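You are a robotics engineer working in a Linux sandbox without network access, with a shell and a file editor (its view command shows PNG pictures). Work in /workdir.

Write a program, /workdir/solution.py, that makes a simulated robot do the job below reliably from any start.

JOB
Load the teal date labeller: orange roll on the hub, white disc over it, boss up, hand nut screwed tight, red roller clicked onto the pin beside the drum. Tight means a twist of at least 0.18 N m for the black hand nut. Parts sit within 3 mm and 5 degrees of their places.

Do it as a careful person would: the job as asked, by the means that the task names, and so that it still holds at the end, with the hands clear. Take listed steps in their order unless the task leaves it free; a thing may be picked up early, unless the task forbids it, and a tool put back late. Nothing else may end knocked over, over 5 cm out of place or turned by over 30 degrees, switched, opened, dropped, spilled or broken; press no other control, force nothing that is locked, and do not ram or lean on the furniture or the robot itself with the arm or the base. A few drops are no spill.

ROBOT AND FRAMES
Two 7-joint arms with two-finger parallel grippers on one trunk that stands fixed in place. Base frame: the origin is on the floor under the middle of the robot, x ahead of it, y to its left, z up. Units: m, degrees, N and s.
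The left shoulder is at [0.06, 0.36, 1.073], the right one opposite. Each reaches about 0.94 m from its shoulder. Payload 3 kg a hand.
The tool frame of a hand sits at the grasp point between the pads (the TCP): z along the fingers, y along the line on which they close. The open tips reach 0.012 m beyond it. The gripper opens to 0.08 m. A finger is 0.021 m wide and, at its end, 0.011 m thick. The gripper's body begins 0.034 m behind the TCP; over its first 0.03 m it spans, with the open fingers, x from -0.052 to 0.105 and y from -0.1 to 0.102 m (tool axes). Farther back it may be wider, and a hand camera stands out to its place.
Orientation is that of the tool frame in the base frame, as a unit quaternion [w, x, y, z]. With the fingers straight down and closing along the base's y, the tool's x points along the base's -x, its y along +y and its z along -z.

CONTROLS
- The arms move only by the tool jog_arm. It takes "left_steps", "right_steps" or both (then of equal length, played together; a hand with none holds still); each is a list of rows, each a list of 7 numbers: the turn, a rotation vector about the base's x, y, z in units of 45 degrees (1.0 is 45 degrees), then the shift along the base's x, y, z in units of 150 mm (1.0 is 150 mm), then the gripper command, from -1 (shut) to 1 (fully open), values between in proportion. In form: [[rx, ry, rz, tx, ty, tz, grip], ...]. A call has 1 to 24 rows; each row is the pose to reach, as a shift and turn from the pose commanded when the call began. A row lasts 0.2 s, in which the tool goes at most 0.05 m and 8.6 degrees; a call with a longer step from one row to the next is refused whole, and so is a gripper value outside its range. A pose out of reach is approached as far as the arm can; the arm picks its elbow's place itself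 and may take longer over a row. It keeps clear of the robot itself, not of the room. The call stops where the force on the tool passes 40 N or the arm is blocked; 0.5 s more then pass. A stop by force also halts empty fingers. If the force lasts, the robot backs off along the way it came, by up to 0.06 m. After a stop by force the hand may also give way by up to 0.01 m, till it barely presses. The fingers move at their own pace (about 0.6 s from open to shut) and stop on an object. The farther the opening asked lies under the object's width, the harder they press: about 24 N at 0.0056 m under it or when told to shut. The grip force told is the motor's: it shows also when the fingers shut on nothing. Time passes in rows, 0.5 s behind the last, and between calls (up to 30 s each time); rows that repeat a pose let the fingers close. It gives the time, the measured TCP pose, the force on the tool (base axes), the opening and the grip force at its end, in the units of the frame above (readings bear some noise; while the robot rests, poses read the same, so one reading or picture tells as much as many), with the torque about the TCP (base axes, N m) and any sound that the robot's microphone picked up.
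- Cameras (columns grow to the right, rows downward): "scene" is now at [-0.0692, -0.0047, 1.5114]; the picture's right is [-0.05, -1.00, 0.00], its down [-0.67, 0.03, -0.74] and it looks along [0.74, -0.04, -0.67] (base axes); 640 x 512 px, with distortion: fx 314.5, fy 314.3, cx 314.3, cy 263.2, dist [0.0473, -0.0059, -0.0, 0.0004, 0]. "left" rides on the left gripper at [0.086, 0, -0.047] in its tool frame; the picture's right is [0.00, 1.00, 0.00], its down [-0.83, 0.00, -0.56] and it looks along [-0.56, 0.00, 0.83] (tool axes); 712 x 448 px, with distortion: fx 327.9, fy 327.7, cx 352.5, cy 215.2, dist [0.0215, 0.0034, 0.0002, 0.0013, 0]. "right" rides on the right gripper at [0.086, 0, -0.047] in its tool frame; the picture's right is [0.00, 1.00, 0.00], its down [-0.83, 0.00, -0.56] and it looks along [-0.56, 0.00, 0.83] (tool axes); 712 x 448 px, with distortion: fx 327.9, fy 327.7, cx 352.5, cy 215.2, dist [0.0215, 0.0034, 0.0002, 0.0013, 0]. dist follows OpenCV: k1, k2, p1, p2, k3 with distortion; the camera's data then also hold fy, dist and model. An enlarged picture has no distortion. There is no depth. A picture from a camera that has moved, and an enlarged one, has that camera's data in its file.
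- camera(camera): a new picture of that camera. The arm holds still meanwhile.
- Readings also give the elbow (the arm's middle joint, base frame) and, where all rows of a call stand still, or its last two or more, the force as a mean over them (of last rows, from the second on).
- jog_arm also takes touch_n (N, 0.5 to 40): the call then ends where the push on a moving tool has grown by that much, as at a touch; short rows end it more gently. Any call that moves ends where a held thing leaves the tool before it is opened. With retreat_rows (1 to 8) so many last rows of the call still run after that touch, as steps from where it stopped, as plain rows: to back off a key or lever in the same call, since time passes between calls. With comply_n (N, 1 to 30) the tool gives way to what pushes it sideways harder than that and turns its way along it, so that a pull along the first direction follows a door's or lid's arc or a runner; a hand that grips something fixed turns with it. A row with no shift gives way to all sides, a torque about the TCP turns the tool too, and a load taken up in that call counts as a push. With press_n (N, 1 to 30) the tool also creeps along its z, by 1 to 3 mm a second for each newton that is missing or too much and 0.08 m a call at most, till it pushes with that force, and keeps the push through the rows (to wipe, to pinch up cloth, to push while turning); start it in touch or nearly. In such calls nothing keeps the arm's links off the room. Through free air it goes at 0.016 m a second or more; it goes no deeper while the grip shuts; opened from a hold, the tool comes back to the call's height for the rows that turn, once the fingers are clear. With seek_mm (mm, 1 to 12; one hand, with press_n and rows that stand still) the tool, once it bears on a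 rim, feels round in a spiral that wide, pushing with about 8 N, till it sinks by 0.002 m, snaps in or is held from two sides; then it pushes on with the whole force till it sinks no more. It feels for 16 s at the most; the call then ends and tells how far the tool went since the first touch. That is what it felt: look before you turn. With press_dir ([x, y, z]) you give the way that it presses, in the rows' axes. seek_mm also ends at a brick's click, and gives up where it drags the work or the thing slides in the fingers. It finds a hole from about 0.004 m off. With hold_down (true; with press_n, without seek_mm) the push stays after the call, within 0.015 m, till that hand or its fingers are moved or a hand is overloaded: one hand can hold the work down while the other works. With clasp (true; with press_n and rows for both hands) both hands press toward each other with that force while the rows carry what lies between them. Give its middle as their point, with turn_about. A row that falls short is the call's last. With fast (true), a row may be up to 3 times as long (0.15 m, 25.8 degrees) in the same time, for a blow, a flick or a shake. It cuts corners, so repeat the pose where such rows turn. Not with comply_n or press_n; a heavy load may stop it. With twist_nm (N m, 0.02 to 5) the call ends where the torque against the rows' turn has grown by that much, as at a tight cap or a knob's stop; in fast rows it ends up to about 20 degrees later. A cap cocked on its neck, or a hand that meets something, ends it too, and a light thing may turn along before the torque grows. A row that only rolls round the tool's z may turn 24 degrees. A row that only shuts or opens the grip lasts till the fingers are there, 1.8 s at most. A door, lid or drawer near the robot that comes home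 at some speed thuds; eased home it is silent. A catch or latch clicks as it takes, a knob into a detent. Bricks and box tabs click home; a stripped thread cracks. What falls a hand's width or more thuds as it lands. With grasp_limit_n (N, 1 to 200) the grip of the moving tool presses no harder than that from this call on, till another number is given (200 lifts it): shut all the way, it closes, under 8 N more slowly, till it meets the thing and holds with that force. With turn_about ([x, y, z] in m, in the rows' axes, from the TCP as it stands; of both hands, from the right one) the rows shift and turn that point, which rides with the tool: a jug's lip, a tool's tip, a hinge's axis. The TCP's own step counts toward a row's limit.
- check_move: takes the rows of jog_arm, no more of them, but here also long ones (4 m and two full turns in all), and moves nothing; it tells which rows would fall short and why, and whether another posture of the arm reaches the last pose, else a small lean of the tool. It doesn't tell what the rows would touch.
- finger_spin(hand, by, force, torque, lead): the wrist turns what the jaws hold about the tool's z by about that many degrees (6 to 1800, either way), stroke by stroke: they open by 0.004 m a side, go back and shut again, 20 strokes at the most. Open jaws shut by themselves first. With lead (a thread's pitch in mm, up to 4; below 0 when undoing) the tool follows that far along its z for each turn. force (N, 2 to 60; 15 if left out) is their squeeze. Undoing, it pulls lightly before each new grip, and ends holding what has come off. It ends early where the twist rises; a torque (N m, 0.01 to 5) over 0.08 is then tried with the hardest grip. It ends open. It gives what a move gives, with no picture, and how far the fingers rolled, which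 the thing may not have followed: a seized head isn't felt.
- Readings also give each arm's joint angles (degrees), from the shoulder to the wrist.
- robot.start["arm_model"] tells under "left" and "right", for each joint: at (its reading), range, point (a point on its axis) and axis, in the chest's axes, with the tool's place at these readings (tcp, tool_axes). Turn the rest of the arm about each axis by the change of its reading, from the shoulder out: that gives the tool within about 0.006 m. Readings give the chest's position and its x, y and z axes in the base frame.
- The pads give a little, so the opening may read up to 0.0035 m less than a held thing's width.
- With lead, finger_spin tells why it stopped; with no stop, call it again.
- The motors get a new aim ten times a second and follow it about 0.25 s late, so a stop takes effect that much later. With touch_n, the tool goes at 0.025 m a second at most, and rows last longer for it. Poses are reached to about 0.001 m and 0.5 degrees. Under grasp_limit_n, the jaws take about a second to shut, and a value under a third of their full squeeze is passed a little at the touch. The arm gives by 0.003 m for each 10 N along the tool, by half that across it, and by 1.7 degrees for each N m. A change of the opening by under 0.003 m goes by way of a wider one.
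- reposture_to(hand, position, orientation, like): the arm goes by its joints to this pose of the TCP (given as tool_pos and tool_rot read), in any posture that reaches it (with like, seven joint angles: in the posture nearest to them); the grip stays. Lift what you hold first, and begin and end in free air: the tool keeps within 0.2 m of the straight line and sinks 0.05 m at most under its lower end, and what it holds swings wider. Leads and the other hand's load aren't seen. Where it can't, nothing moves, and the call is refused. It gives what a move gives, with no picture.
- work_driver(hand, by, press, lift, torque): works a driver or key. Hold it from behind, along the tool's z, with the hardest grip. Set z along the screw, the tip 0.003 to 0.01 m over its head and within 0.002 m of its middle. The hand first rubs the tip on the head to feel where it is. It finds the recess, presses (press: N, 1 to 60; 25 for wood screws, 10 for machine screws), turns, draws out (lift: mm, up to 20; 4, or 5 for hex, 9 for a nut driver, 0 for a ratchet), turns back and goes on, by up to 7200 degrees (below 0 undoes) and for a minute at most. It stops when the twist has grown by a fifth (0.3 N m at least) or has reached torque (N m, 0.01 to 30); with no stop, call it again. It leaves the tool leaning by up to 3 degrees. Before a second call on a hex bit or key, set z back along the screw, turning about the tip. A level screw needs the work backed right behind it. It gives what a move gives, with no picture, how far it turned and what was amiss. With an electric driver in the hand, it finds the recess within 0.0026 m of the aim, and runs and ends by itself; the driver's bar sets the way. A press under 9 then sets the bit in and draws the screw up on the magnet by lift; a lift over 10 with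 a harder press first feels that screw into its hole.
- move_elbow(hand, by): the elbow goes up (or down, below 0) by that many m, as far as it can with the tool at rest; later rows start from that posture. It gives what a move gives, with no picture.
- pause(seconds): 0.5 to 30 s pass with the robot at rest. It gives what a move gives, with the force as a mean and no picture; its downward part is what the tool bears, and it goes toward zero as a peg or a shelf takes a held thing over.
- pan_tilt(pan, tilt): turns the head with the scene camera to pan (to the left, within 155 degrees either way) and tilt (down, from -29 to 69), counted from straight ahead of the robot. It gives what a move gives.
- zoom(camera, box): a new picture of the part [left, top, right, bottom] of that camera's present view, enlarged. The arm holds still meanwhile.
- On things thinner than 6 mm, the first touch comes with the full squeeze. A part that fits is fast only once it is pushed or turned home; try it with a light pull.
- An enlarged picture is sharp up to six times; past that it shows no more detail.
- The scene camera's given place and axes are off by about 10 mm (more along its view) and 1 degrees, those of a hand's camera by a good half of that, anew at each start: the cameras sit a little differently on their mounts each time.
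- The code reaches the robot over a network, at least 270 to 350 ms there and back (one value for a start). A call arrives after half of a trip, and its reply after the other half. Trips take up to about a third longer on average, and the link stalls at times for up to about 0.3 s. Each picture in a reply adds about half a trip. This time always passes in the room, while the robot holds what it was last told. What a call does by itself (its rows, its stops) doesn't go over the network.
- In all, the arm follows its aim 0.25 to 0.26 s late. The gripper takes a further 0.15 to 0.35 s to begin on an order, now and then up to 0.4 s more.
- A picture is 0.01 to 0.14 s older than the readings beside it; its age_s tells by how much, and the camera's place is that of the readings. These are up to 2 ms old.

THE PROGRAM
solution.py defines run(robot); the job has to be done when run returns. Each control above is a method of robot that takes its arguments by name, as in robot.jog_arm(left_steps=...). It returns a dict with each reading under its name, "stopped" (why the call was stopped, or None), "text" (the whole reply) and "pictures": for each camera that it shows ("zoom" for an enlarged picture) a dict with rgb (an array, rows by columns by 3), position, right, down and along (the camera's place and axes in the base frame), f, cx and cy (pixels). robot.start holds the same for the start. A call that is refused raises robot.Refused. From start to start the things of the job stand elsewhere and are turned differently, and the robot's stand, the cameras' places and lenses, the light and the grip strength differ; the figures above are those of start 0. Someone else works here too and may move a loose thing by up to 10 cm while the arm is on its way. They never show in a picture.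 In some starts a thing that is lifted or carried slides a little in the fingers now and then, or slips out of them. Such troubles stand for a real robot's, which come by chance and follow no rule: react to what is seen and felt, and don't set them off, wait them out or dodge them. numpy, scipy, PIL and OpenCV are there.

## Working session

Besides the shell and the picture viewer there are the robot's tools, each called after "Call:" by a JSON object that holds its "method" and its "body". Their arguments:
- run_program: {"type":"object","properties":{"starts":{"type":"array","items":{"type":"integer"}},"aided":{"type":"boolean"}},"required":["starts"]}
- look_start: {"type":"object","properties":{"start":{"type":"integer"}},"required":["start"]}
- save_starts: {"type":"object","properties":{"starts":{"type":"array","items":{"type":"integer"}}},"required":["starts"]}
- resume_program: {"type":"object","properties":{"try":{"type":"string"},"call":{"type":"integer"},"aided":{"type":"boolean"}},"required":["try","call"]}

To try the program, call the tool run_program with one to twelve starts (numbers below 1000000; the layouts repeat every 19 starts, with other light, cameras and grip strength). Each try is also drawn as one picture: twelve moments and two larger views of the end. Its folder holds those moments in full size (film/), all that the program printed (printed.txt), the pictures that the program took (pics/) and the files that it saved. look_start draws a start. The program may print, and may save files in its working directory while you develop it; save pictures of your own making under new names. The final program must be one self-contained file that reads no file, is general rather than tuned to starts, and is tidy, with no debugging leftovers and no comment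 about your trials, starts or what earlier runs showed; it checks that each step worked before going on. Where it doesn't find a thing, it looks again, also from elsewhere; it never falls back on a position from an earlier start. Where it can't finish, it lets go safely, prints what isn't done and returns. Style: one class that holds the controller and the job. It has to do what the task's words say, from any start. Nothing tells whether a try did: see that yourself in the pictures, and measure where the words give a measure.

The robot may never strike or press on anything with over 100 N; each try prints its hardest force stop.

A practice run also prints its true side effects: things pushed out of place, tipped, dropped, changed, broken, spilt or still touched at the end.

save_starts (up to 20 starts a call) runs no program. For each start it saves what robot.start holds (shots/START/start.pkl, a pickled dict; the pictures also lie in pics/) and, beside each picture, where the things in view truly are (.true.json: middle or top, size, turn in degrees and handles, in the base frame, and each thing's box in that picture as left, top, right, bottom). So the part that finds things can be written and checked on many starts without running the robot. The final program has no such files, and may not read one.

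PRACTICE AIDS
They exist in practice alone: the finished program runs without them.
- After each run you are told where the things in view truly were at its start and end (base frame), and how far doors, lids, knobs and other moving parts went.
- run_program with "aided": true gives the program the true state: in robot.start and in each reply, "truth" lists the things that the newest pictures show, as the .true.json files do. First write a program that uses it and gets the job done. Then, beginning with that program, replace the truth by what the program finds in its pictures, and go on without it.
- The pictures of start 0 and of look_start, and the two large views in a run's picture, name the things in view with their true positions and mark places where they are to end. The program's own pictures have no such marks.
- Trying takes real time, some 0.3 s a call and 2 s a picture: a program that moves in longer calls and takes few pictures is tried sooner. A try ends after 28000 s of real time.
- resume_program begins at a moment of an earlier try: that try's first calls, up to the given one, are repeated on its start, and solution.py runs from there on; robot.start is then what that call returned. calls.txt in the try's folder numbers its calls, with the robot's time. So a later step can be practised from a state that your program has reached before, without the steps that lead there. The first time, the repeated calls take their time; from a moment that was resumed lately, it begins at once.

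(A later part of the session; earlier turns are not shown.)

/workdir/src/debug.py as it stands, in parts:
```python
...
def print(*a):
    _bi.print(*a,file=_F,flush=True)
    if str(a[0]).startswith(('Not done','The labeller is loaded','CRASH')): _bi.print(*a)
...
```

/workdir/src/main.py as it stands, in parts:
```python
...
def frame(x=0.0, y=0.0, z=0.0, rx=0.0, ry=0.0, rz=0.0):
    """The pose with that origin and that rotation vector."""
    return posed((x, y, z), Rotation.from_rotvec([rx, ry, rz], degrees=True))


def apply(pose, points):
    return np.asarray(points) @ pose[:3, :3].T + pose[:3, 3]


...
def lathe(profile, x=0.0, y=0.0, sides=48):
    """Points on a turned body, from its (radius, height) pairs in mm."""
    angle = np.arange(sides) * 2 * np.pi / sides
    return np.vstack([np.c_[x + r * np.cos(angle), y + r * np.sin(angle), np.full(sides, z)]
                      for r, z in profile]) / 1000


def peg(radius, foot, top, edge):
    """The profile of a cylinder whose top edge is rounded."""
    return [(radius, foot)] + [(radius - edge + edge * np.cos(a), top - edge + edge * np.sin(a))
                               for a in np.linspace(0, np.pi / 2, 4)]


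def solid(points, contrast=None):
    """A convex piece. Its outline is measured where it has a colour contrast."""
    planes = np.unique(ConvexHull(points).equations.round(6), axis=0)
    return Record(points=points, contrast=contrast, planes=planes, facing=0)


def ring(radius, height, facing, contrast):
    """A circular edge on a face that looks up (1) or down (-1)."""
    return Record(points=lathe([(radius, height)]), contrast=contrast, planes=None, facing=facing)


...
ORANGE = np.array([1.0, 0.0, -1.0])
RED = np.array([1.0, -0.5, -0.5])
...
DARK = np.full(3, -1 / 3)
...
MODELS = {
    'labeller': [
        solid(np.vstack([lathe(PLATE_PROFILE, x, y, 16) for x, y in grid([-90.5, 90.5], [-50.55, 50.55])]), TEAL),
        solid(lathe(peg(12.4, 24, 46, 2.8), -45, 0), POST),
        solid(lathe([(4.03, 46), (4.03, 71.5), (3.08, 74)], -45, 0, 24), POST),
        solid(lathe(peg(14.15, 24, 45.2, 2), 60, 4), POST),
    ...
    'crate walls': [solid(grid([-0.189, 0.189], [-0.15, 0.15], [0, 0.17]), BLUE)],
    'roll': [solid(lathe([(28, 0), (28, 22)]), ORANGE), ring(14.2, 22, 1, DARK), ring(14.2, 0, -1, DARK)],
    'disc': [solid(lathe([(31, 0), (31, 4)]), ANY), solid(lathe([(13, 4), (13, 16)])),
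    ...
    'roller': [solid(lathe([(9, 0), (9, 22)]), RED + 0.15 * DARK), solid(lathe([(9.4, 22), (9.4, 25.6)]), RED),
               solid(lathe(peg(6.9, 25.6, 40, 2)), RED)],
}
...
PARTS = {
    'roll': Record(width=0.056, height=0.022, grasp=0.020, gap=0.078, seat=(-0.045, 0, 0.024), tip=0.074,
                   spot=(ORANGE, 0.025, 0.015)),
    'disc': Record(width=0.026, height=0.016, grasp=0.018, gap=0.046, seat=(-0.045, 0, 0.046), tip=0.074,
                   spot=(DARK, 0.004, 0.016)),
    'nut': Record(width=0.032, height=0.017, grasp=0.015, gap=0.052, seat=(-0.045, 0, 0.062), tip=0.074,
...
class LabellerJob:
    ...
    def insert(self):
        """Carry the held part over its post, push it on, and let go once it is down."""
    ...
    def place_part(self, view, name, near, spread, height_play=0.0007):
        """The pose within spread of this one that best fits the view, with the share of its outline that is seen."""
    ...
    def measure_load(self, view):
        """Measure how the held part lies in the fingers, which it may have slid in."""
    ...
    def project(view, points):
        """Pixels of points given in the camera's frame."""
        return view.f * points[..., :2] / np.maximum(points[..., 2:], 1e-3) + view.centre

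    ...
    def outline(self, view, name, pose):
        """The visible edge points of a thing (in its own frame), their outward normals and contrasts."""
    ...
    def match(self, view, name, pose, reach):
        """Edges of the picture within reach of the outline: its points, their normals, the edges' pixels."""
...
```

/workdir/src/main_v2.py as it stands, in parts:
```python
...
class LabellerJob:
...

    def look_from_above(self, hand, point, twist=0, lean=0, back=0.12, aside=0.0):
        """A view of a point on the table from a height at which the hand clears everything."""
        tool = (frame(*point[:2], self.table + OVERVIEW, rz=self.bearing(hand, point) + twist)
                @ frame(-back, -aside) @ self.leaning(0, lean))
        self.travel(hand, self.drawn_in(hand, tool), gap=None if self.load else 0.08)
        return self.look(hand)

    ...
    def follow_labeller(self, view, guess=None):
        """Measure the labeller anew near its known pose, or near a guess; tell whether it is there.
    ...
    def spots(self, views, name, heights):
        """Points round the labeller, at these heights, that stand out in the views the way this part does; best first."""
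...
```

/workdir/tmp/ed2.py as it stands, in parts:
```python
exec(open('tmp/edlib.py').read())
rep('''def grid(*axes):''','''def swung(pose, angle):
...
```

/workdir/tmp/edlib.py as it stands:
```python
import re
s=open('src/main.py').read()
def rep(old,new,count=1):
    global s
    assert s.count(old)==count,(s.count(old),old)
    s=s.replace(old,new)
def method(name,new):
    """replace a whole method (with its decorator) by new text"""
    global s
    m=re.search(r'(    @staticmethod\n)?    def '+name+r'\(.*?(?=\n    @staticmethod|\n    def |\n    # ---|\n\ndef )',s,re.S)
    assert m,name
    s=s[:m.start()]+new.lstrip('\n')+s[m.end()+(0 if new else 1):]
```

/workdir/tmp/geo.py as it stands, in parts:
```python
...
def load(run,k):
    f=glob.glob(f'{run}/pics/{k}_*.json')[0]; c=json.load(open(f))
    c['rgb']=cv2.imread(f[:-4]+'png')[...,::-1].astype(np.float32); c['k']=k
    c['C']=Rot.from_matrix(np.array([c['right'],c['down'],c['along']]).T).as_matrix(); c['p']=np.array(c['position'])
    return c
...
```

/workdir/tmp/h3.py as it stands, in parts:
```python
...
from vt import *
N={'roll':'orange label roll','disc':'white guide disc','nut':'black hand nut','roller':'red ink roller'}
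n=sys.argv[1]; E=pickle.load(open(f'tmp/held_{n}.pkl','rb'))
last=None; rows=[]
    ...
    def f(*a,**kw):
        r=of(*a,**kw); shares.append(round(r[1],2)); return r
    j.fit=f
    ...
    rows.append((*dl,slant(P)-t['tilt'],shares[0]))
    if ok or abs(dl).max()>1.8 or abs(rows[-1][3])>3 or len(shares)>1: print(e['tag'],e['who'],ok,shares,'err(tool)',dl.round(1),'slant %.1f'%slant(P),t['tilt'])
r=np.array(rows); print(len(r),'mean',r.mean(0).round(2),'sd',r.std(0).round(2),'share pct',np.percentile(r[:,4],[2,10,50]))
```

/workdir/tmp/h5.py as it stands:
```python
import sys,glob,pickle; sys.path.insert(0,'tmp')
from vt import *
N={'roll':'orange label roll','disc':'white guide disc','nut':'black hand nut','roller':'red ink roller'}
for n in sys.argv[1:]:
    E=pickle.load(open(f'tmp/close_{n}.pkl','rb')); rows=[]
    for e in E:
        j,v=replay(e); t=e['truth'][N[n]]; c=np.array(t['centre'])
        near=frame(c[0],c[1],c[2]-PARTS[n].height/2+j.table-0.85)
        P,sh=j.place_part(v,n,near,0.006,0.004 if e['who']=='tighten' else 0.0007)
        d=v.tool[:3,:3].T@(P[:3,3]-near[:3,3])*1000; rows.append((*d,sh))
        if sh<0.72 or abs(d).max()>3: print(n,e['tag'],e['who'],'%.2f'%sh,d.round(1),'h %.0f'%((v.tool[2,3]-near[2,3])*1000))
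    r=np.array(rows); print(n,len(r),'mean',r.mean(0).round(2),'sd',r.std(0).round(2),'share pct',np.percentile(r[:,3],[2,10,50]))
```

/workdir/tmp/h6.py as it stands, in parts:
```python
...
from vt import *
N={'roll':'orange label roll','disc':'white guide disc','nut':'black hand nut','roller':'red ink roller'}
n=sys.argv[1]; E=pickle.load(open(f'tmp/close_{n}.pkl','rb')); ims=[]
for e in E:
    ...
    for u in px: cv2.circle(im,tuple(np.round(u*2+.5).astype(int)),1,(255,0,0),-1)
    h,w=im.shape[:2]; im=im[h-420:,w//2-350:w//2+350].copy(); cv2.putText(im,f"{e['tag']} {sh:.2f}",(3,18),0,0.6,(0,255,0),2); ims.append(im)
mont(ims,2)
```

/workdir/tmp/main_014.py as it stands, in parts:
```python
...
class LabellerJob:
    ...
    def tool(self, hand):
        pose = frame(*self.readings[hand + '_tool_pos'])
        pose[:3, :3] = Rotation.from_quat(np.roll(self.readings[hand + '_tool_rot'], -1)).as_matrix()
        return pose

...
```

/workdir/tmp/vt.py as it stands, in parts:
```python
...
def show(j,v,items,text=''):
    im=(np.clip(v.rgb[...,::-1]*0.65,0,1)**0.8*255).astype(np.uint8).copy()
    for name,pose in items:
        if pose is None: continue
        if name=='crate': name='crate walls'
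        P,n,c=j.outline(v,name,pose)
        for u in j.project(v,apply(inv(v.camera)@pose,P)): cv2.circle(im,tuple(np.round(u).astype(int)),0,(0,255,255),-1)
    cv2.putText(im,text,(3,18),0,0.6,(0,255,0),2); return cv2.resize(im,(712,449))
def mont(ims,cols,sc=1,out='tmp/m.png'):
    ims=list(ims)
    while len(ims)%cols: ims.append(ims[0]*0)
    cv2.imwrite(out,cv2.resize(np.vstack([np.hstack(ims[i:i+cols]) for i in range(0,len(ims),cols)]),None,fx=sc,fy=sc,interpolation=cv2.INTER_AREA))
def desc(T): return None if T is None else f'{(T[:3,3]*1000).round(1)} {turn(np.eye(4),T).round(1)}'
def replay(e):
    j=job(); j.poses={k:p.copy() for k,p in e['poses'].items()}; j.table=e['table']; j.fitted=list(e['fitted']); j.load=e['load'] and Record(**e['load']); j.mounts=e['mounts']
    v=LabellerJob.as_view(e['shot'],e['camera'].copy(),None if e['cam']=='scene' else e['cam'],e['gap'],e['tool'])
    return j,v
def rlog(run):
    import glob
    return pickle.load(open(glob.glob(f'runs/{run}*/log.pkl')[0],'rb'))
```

View /workdir/tmp/m.png

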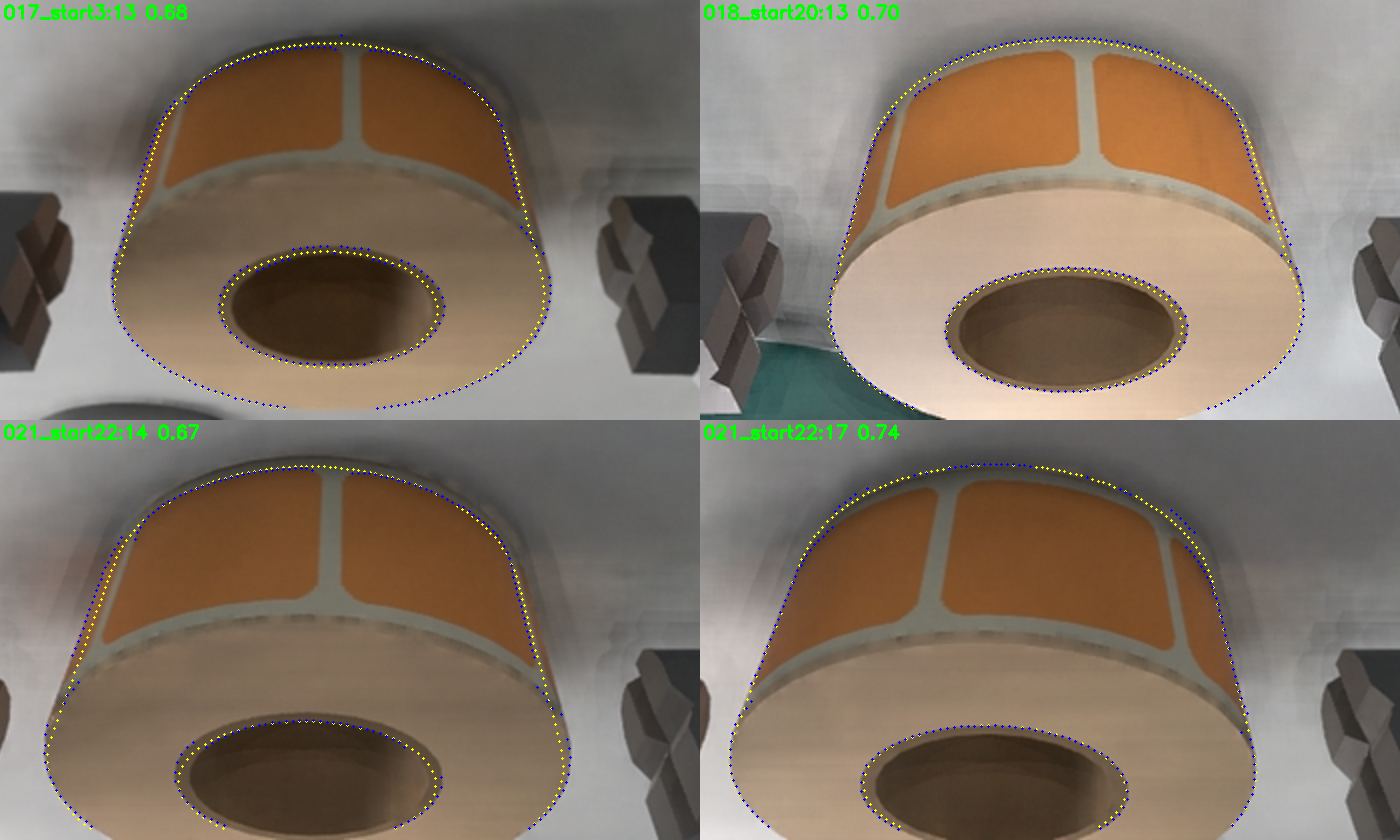

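```bash
cd /workdir && cat > tmp/h7.py <<'EOF'
import sys,glob,pickle; sys.path.insert(0,'tmp')
from vt import *
N={'roll':'orange label roll'}; n='roll'
E=pickle.load(open(f'tmp/close_{n}.pkl','rb'))[::2]
for z0,rr in ((0,14.2),(1.5,14.2),(2,14.2),(2.5,14.2),(2,14.0),(2,14.4)):
    MODELS['roll']=[solid(lathe([(28,z0),(28,22)]),ORANGE),ring(rr,22,1,DARK),ring(rr,0,-1,DARK)]
    rows=[]
    for e in E:
        j,v=replay(e); t=e['truth'][N[n]]; c=np.array(t['centre'])
        near=frame(c[0],c[1],c[2]-PARTS[n].height/2+j.table-0.85)
        P,sh=j.place_part(v,n,near,0.006)
        d=v.tool[:3,:3].T@(P[:3,3]-near[:3,3])*1000; rows.append((*d,sh))
    r=np.array(rows); print(z0,rr,len(r),'mean',r.mean(0).round(2),'sd',r.std(0).round(2),'share pct',np.percentile(r[:,3],[0,2,10,50]))
EOF
python3 tmp/h7.py; python3 tmp/h3.py roll | tail -30
```

```text
0 14.2 73 mean [-0.07  0.14 -0.01  0.85] sd [1.09 0.91 0.23 0.05] share pct [0.6784 0.7262 0.8076 0.8469]
1.5 14.2 73 mean [ 0.1   0.16 -0.15  0.95] sd [0.96 0.9  0.31 0.03] share pct [0.8493 0.8602 0.8855 0.961 ]
2 14.2 73 mean [ 0.32  0.16 -0.28  0.97] sd [0.94 0.91 0.33 0.02] share pct [0.8551 0.9107 0.9424 0.9686]
2.5 14.2 73 mean [ 0.59  0.16 -0.44  0.97] sd [0.94 0.91 0.33 0.02] share pct [0.8698 0.9249 0.9365 0.9699]
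2 14.0 73 mean [ 0.34  0.16 -0.3   0.96] sd [0.95 0.91 0.33 0.03] share pct [0.8357 0.8643 0.9301 0.9653]
2 14.4 73 mean [ 0.24  0.16 -0.21  0.96] sd [0.94 0.91 0.33 0.02] share pct [0.8698 0.911  0.9359 0.9671]
018_start20:16 hover  [np.float64(0.77), np.float64(0.85)] err(tool) [0.3 0.8 0.3] slant 0.2 1
018_start20:17 insert  [np.float64(0.72), np.float64(0.72)] err(tool) [-0.3  1.3  0.1] slant 1.0 0
018_start21:17 insert  [np.float64(0.9)] err(tool) [ 2.2  0.7 -0.3] slant 0.4 0
018_start23:14 hover  [np.float64(0.11), np.float64(0.78)] err(tool) [-2.6 -0.6 -0.6] slant 0.9 0
018_start23:18 insert  [np.float64(0.81)] err(tool) [-2.  -1.4 -0.5] slant 1.2 0
018_start27:14 hover  [np.float64(0.77), np.float64(0.77)] err(tool) [-3.  -0.9 -0.5] slant 0.8 0
018_start27:15 hover  [np.float64(0.85)] err(tool) [-3.7 -0.8  0.3] slant 0.6 1
018_start27:16 hover  [np.float64(0.81)] err(tool) [-3.8 -0.8 -0.1] slant 0.1 1
018_start27:17 insert  [np.float64(0.69), np.float64(0.91)] err(tool) [-1.9 -0.9 -0.3] slant 0.1 0
018_start30:14 hover  [np.float64(0.76), np.float64(0.82)] err(tool) [-0.4  0.6 -1.6] slant 0.1 0
021_start13:16 hover  [np.float64(0.95)] err(tool) [ 1.9 -0.3 -0.6] slant 0.4 1
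021_start19:16 hover  [np.float64(0.75), np.float64(0.75)] err(tool) [-2.3  0.2 -0.4] slant 0.2 1
021_start19:17 hover  [np.float64(0.86)] err(tool) [-2.1 -0.1 -0.3] slant 0.5 1
021_start19:18 insert  [np.float64(0.75), np.float64(0.9)] err(tool) [-1.4  0.3 -0.3] slant 0.3 0
021_start20:15 hover  [np.float64(0.68), np.float64(0.76)] err(tool) [-2.3  1.   1.5] slant 0.2 0
021_start20:16 hover  [np.float64(0.75), np.float64(0.84)] err(tool) [ 1.3  1.5 -0.5] slant 0.3 0
021_start22:21 hover  [np.float64(0.75), np.float64(0.76)] err(tool) [-2.   0.1  1. ] slant 1.2 0
021_start22:22 hover  [np.float64(0.75), np.float64(0.74)] err(tool) [-2.5 -0.1  0.8] slant 0.3 1
021_start22:23 hover  [np.float64(0.75), np.float64(0.75)] err(tool) [-2.5  0.9  1.2] slant 0.4 1
021_start22:24 insert  [np.float64(0.84)] err(tool) [-1.9 -0.1  0.9] slant 0.3 0
021_start28:17 hover  [np.float64(0.76), np.float64(0.7)] err(tool) [ 1.4  0.5 -1.2] slant 0.1 1
021_start28:18 insert  [np.float64(0.72), np.float64(0.72)] err(tool) [-0.5  0.9 -0.4] slant 1.0 0
021_start36:15 hover  [np.float64(0.85)] err(tool) [-1.8  0.7 -1.3] slant 1.2 0
021_start36:17 hover  [np.float64(0.87)] err(tool) [-1.8  1.2 -0.3] slant 0.1 1
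021_start36:18 insert  [np.float64(0.81)] err(tool) [-2.4  0.4 -0.7] slant 1.0 0
021_start49:20 hover  [np.float64(0.71), np.float64(0.71)] err(tool) [ 1.2  0.8 -0.6] slant 1.0 0
021_start49:21 hover  [np.float64(0.73), np.float64(0.91)] err(tool) [ 2.5  1.3 -1.4] slant 0.1 1
021_start49:22 hover  [np.float64(0.92)] err(tool) [ 2.2  1.7 -0.8] slant 0.3 1
021_start6:27 insert  [np.float64(0.93)] err(tool) [-0.4 -1.9 -0.6] slant 0.1 0
238 mean [ 0.07  0.06 -0.6   0.08  0.87] sd [1.14 0.77 0.68 0.57 0.11] share pct [0.6176 0.767  0.91  ]
```

```bash
cd /workdir && cat > tmp/e1.py <<'EOF'
exec(open('tmp/edlib.py').read())
rep("""    'roll': [solid(lathe([(28, 0), (28, 22)]), ORANGE), ring(14.2, 22, 1, DARK), ring(14.2, 0, -1, DARK)],""",
"""    'roll': [solid(lathe([(28, 0), (28, 2)])), solid(lathe([(28, 2), (28, 22)]), ORANGE),
             ring(14.2, 22, 1, DARK), ring(14.2, 0, -1, DARK)],""")
open('src/main.py','w').write(s)
EOF
python3 tmp/e1.py; sed -i 's/shares.append(round(r\[1\],2))/shares.append(round(float(r[1]),2))/; s/abs(dl).max()>1.8/abs(dl).max()>3/' tmp/h3.py; python3 tmp/h5.py roll; for n in roll disc roller; do python3 tmp/h3.py $n; done
```

```text
roll 146 mean [ 0.28  0.15 -0.23  0.96] sd [0.97 0.89 0.32 0.02] share pct [0.9149 0.9378 0.9636]
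014_start3:16 hover  [0.75, 0.73] err(tool) [ 0.6 -0.  -2. ] slant 0.3 0
014_start3:18 hover  [0.75, 0.76] err(tool) [ 1.1 -0.7 -1.7] slant 0.6 0
014_start3:19 insert  [0.75, 0.85] err(tool) [ 1.3 -0.3 -0.8] slant 0.5 1
014_start4:14 hover  [0.77, 0.9] err(tool) [ 0.6 -0.1 -1.5] slant 0.2 0
014_start5:27 hover  [0.13, 0.96] err(tool) [ 0.4 -0.5 -2.4] slant 1.0 1
014_start5:36 hover  [0.12, 0.95] err(tool) [-0.  -0.1 -2. ] slant 0.2 1
014_start5:38 hover  [0.91] err(tool) [ 0.5  0.  -3.2] slant 0.3 1
014_start6:17 hover  [0.16, 0.93] err(tool) [ 1.9 -0.3  0. ] slant 0.4 0
017_start0:14 hover  [0.74, 0.81] err(tool) [0.4 0.9 0. ] slant 0.8 0
017_start6:14 hover  [0.22, 0.86] err(tool) [-0.2 -0.8 -0.5] slant 0.5 0
018_start16:15 hover  [0.78, 0.83] err(tool) [ 0.4  1.  -2.5] slant 0.8 0
018_start18:14 hover  [0.8, 0.6] err(tool) [ 2.4  0.8 -0.7] slant 1.4 0
018_start20:14 hover  [0.8, 0.8] err(tool) [-0.1  1.3 -0.6] slant 0.5 0
018_start23:14 hover  [0.05, 0.93] err(tool) [-1.  -1.1 -1.1] slant 0.3 0
238 mean [ 0.5   0.09 -0.86  0.37  0.89] sd [0.98 0.83 0.71 0.62 0.12] share pct [0.6048 0.83   0.91  ]
010_start0:43 hover FAIL [0.44, 0.57] err(tool) [-7.7 -0.4 15.1] slant 0.1 10
013_start1:22 insert  [0.77, 0.77] err(tool) [0.6 1.6 0.4] slant 0.6 0
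017_start0:24 hover  [0.79, 0.57] err(tool) [1.1 0.9 0. ] slant 2.0 0
130 mean [ 0.07  0.33 -0.44  0.14  0.9 ] sd [1.15 1.05 1.52 0.94 0.05] share pct [0.8074 0.86   0.9   ]
017_start7:40 hover  [0.68, 0.82] err(tool) [ 7.5  0.2 -4.5] slant 9.9 1
017_start7:41 hover  [0.79, 1.0] err(tool) [ 1.1 -0.5 -1.6] slant 6.1 10
017_start7:42 hover  [0.93] err(tool) [ 3.3 -0.2 -2.1] slant 0.4 4
017_start7:43 hover  [0.98] err(tool) [ 2.5 -0.5 -1.7] slant 0.3 4
017_start7:44 hover  [1.0] err(tool) [ 2.  -0.7 -0.6] slant 0.6 4
110 mean [-0.15  0.19 -0.49 -0.24  0.98] sd [1.33 0.82 0.72 1.32 0.05] share pct [0.8418 0.928  1.    ]
```

```bash
cd /workdir && cat > tmp/h8.py <<'EOF'
import sys,glob,pickle; sys.path.insert(0,'tmp')
from vt import *
ims=[]
for a in sys.argv[1:]:
    n,tag=a.split('@'); E=pickle.load(open(f'tmp/held_{n}.pkl','rb')); e=[e for e in E if e['tag']==tag][0]
    j,v=replay(e)
    try: j.measure_load(v)
    except RuntimeError: pass
    P=v.tool@j.load.grip
    im=(np.clip(v.rgb[...,::-1]*0.65,0,1)**0.8*255).astype(np.uint8); im=cv2.resize(im,None,fx=2,fy=2)
    pts,nr,cn=j.outline(v,n,P); a,b,px,_=j.match(v,n,P,0.001)
    for u in j.project(v,apply(inv(v.camera)@P,pts)): cv2.circle(im,tuple(np.round(u*2+.5).astype(int)),1,(0,255,255),-1)
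    for u in px: cv2.circle(im,tuple(np.round(u*2+.5).astype(int)),1,(255,0,0),-1)
    h,w=im.shape[:2]; im=im[h-520:,w//2-350:w//2+350].copy(); cv2.putText(im,f"{e['tag']}",(3,18),0,0.6,(0,255,0),2); ims.append(im)
mont(ims,2)
EOF
python3 tmp/h8.py disc@010_start0:43 roller@017_start7:40 roller@017_start7:41 roll@014_start3:18
```

```text
(no output)
```

View /workdir/tmp/m.png

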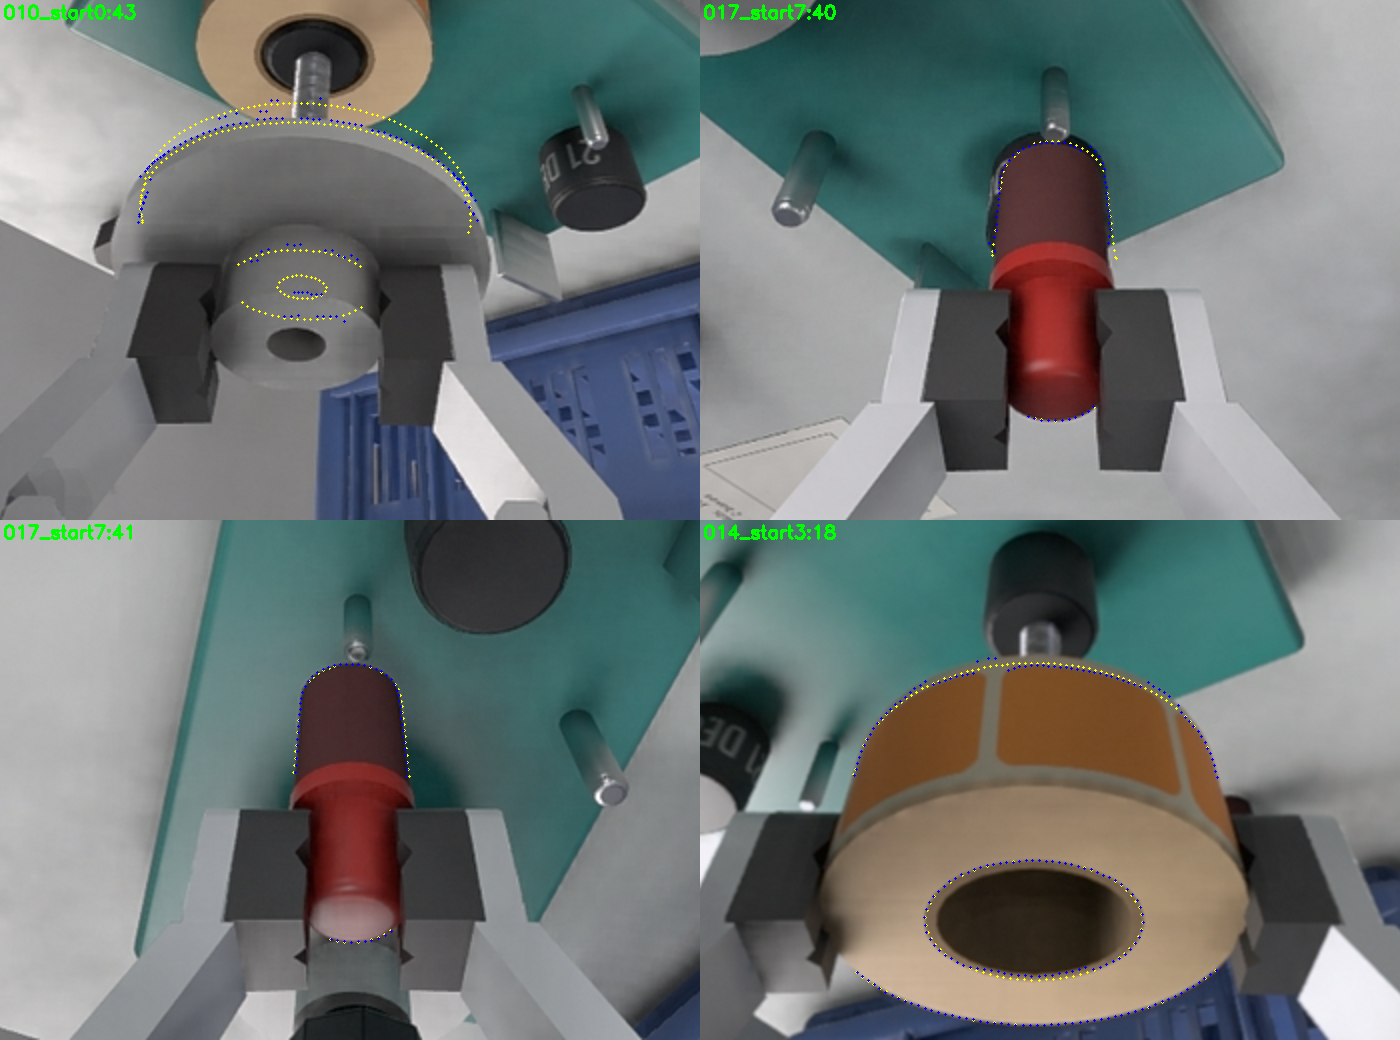

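```bash
cd /workdir && cat > tmp/e1.py <<'EOF'
exec(open('tmp/edlib.py').read())
rep("""               solid(lathe(peg(6.9, 25.6, 40, 2)), RED)],""",
"""               solid(lathe(peg(6.9, 25.6, 40, 2)), RED), ring(9.4, 22, 1, RED)],""")
open('src/main.py','w').write(s)
EOF
python3 tmp/e1.py; python3 tmp/h3.py roller; python3 tmp/h5.py roller;  python3 tmp/h8.py roller@017_start7:40 roller@017_start7:41 roller@017_start7:42 roller@017_start7:43; grep -n "LOOK 4[0-4]" -A5 runs/017_start7/debug.txt | grep -v "fit lab" | cut -c1-190 | head -40
```

```text
017_start7:40 hover  [0.75, 0.76] err(tool) [ 1.6  0.2 -0.2] slant 0.8 1
021_start15:46 insert  [0.85] err(tool) [-0.9  0.6 -0.5] slant 3.4 0
110 mean [ 0.14  0.17 -0.63  0.42  0.98] sd [0.9  0.8  0.54 0.7  0.04] share pct [0.8836 0.939  1.    ]
roller 81 mean [-0.13  0.21  0.22  0.97] sd [0.92 0.88 0.31 0.03] share pct [0.9044 0.9231 0.979 ]
246:  LOOK 40 c223 right hover
247-  fit roller [measure_load] [609.8  64.5 909.3] yaw 30.0 slant 0.6 share 0.68 moved [-0.1 -1.1  0.5] truth [0.611, 0.066, 0.929] yaw 177.0 tilt 1 [0.909, 0.949]
248-  fit roller [measure_load] [608.9  61.4 914.1] yaw 30.4 slant 9.9 share 0.82 moved [ 0.9  0.5 -0.3] truth [0.611, 0.066, 0.929] yaw 177.0 tilt 1 [0.909, 0.949]
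249-  LOAD roller change [ 4.3 -0.6 -5.3] [-0.4 -9.8  0. ] now [ 4.2 -0.6 34.1]
251-   c224 t430.7 r n19  at [618.   59.8 948.9] yaw -62 err [1.9 1.2 0.7] 0.3 F[-0.4, 0.4, 0.4] T[-0.01, 0.0, -0.01] gap 0.0122 38.1  
--
253:  LOOK 41 c226 right hover
254-  fit roller [measure_load] [610.8  64.1 908.2] yaw -100.3 slant 0.7 share 0.79 moved [ 0.3 -1.  -0.8] truth [0.613, 0.061, 0.923] yaw 46.0 tilt 10 [0.901, 0.945]
255-  fit roller [measure_load] [611.3  62.9 905.2] yaw -100.2 slant 6.1 share 1.00 moved [ 0.1 -0.9 -1. ] truth [0.613, 0.061, 0.923] yaw 46.0 tilt 10 [0.901, 0.945]
256-  LOAD roller change [-3.  -0.3  3.3] [0.3 6.  0. ] now [ 1.2 -1.  37.4]
258-   c227 t433.8 r n1  at [615.3  57.8 945.7] yaw -62 err [-0.7  1.2 -0.4] 0.2 F[0.6, 0.0, -0.3] T[0.0, 0.01, 0.0] gap 0.0122 38.0  
--
260:  LOOK 42 c229 right hover
261-  fit roller [measure_load] [610.1  66.1 909.3] yaw 29.4 slant 0.4 share 0.93 moved [-0.5 -0.5  0.2] truth [0.611, 0.069, 0.927] yaw 176.0 tilt 4 [0.907, 0.948]
262-  LOAD roller change [ 0.7  0.2 -0.2] [ 0.2 -0.2 -0. ] now [ 1.9 -0.7 37.2]
264-   c230 t440.5 r n1 {'touch_n': 4} at [611.5  71.9 938.5] yaw 68 err [-0.  -0.1 -0.4] 0.4 F[0.1, -0.2, -0.1] T[0.01, 0.02, -0.03] gap 0.0122 38.1  
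265:  LOOK 43 c231 right hover
266-  fit roller [measure_load] [610.7  67.6 900.9] yaw 29.9 slant 0.3 share 0.98 moved [ 0.4  0.6 -0.5] truth [0.611, 0.07, 0.919] yaw 177.0 tilt 4 [0.899, 0.94]
267-  LOAD roller change [-0.8 -0.2  0.5] [0.2 0.3 0. ] now [ 1.2 -0.9 37.7]
269-   c232 t442.3 r n1 {'touch_n': 4} at [612.   71.8 934.8] yaw 68 err [0.5 0.9 0.3] 0.3 F[0.0, 0.1, 0.3] T[-0.02, 0.01, -0.02] gap 0.0122 37.7  
270:  LOOK 44 c233 right hover
271-  fit roller [measure_load] [610.8  67.7 896.8] yaw 29.9 slant 0.6 share 1.00 moved [ 0.1  0.1 -0.2] truth [0.611, 0.07, 0.916] yaw 177.0 tilt 4 [0.895, 0.936]
272-  LOAD roller change [-0.1 -0.   0.2] [ 0.3  0.5 -0. ] now [ 1.1 -0.9 37.9]
274-   c234 t444.6 r n8 {'touch_n': 4} at [612.   71.3 931.6] yaw 68 err [ 0.9  0.8 19.3] 0.6 F[-0.1, -0.4, -0.1] T[-0.05, 0.03, 0.02] gap 0.0122 37.7 stopped in row 3 (right hand): the forc
275-   c235 t448.2 r n13 {'press_n': 10, 'press_dir': [0, 0, -1], 'comply_n': 2} at [611.4  70.2 914.5] yaw 68 err [ -0.6  -1.1 -17.1] 0.4 F[0.1, -2.3, 6.4] T[0.04, -0.04, 0.01] gap 0.0122 3
```

View /workdir/tmp/m.png

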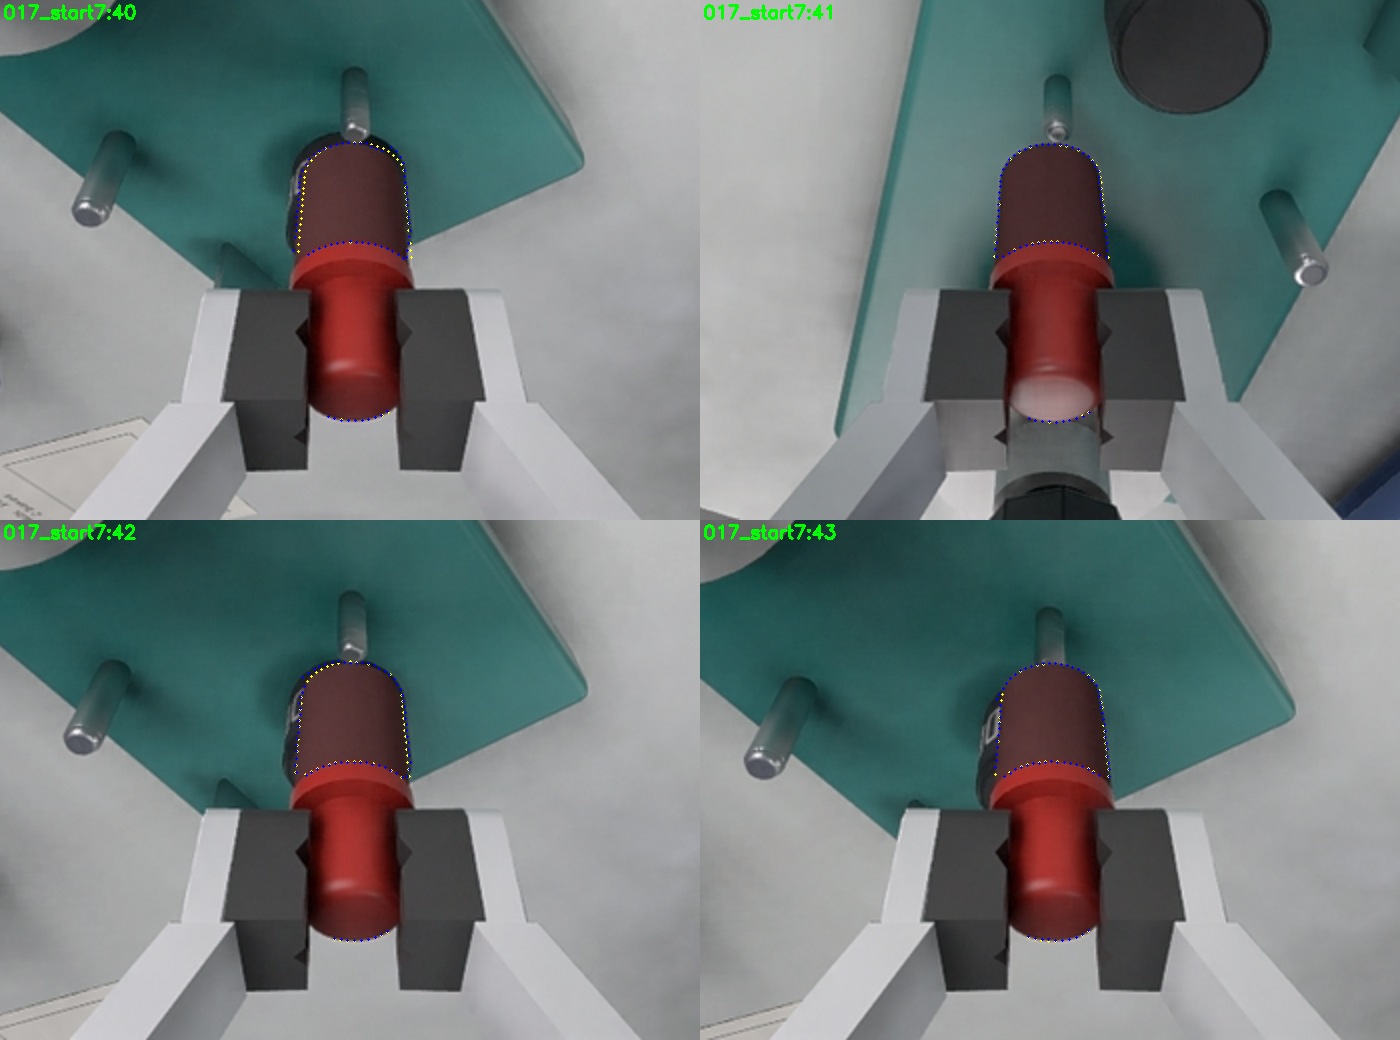

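```bash
cd /workdir && cat > tmp/h9.py <<'EOF'
import sys,glob,pickle; sys.path.insert(0,'tmp')
from vt import *
import main_v2
N={'roll':'orange label roll','disc':'white guide disc','nut':'black hand nut','roller':'red ink roller'}
res={}
for f in sorted(glob.glob('runs/021*/log.pkl')):
    log=pickle.load(open(f,'rb'))
    for i,e in enumerate(log):
        if e['who']=='look_from_above' and 'crate' in e['poses'] and i>9:
            for n in ('roll','nut','roller'):
                t=e['truth'].get(N[n])
                if n in e['fitted'] or not t: continue
                r=[]
                for cls in (main_v2.LabellerJob,LabellerJob):
                    j,v=replay(e); j.__class__=cls
                    j.follow_labeller(v)
                    found=[j.place_part(v,n,frame(x,y,j.table),0.024) for x,y,_ in j.spots([v],n,[PARTS[n].spot[2]])[:16]]
                    good=max([s for p,s in found if norm(p[:2,3]-t['centre'][:2])<0.005],default=0); bad=max([s for p,s in found if norm(p[:2,3]-t['centre'][:2])>=0.005],default=0)
                    r+=[good,bad]
                res.setdefault(n,[]).append(r)
                if (r[0]>.7)!=(r[2]>.7) or r[3]>0.62: print(f.split('/')[1],i,n,np.round(r,2))
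for n,r in res.items():
    r=np.array(r); print(n,len(r),'found old/new',(r[:,0]>.7).sum(),(r[:,2]>.7).sum(),'median',np.median(r[r[:,0]>.7],0).round(2),'max bad',r[:,[1,3]].max(0).round(2))
EOF
time python3 tmp/h9.py
```

```text
021_start13 20 roller [0.   0.5  0.   0.76]
021_start15 11 roller [1.   0.   0.   0.98]
021_start19 10 nut [0.97 0.55 0.98 0.64]
021_start19 12 nut [1.   0.46 1.   0.73]
021_start19 20 nut [0.54 0.36 0.78 0.53]
021_start19 28 roller [0.61 0.29 0.85 0.6 ]
021_start20 10 roll [0.   0.99 0.   1.  ]
021_start20 11 roll [0. 1. 0. 1.]
021_start20 12 nut [1.   0.5  1.   0.79]
021_start20 20 nut [0.   0.42 0.   0.63]
021_start22 10 nut [0.   0.59 0.   0.65]
021_start22 10 roller [0.   0.97 0.   0.98]
021_start22 11 nut [0.   0.83 0.   0.97]
021_start22 12 nut [1.   0.65 1.   0.81]
021_start28 10 roll [0.   0.55 0.   0.73]
021_start28 11 nut [0.   0.83 0.   0.9 ]
021_start28 11 roller [0.   0.61 0.   0.75]
021_start29 10 roll [0.   0.96 0.   1.  ]
021_start29 10 nut [0.   1.   0.   0.74]
021_start29 10 roller [0.   0.96 0.   1.  ]
021_start29 11 nut [0.   1.   1.   0.48]
021_start36 12 nut [1.   0.44 1.   0.66]
021_start36 38 roller [0.97 0.12 0.98 0.64]
021_start37 11 roller [0.58 0.32 0.83 0.  ]
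021_start37 12 nut [1.   0.44 1.   0.67]
021_start49 10 roll [0.   0.99 0.   1.  ]
021_start5 10 roll [0. 1. 0. 1.]
021_start5 10 nut [0.   0.39 0.   0.67]
021_start5 10 roller [0.   0.83 0.   1.  ]
021_start5 11 roll [0. 1. 0. 1.]
021_start5 11 nut [0.   0.93 0.   0.96]
021_start5 25 roller [0.93 0.73 0.91 0.87]
021_start6 10 nut [0.   1.   0.   0.78]
021_start6 10 roller [0.   0.97 0.   0.98]
021_start6 11 nut [0. 1. 0. 1.]
roll 48 found old/new 37 37 median [0.98 0.   1.   0.  ] max bad [1. 1.]
nut 75 found old/new 50 52 median [1.   0.42 1.   0.34] max bad [1. 1.]
roller 87 found old/new 67 68 median [0.97 0.21 0.98 0.24] max bad [0.97 1.  ]
real	2m12.162s
user	2m9.887s
sys	0m3.830s
```

```bash
cd /workdir && cat > tmp/h10.py <<'EOF'
import sys,glob,pickle; sys.path.insert(0,'tmp')
from vt import *
N={'roll':'orange label roll','disc':'white guide disc','nut':'black hand nut','roller':'red ink roller'}
ims=[]
for a in sys.argv[1:]:
    run,i,n=a.split(':'); e=rlog(run+'/')[int(i)] if 0 else pickle.load(open(f'runs/{run}/log.pkl','rb'))[int(i)]
    j,v=replay(e); j.follow_labeller(v); t=e['truth'].get(N[n])
    found=[j.place_part(v,n,frame(x,y,j.table),0.024) for x,y,_ in j.spots([v],n,[PARTS[n].spot[2]])[:16]]
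    p,s=max([(p,s) for p,s in found if norm(p[:2,3]-t['centre'][:2])>=0.005],key=lambda x:x[1])
    print(a,desc(p),s,t['centre'])
    ims.append(show(j,v,[(n,p)],f'{a} {s:.2f}'))
mont(ims,2)
EOF
python3 tmp/h10.py 021_start13:20:roller 021_start22:12:nut 021_start20:12:nut 021_start5:25:roller 021_start28:10:roll 021_start36:38:roller
```

```text
021_start13:20:roller [985.8 107.6 850.4] [0. 0. 0.] 0.76 [0.786, -0.202, 0.87]
021_start22:12:nut [804.1 165.9 850.5] [ 0.   0.  -0.4] 0.8148148148148148 [0.591, -0.04, 0.858]
021_start20:12:nut [661.9  81.4 850.5] [ 0.   0.  34.6] 0.7872340425531915 [0.543, -0.262, 0.858]
021_start5:25:roller [ 749.3 -267.3  850. ] [0. 0. 0.] 0.8703703703703703 [0.749, -0.261, 0.87]
021_start28:10:roll [631.6 196.6 850.4] [0. 0. 0.] 0.7272727272727273 [0.637, 0.2, 0.861]
021_start36:38:roller [1034.9  214.1  850.5] [0. 0. 0.] 0.6363636363636364 [0.71, -0.144, 0.87]
```

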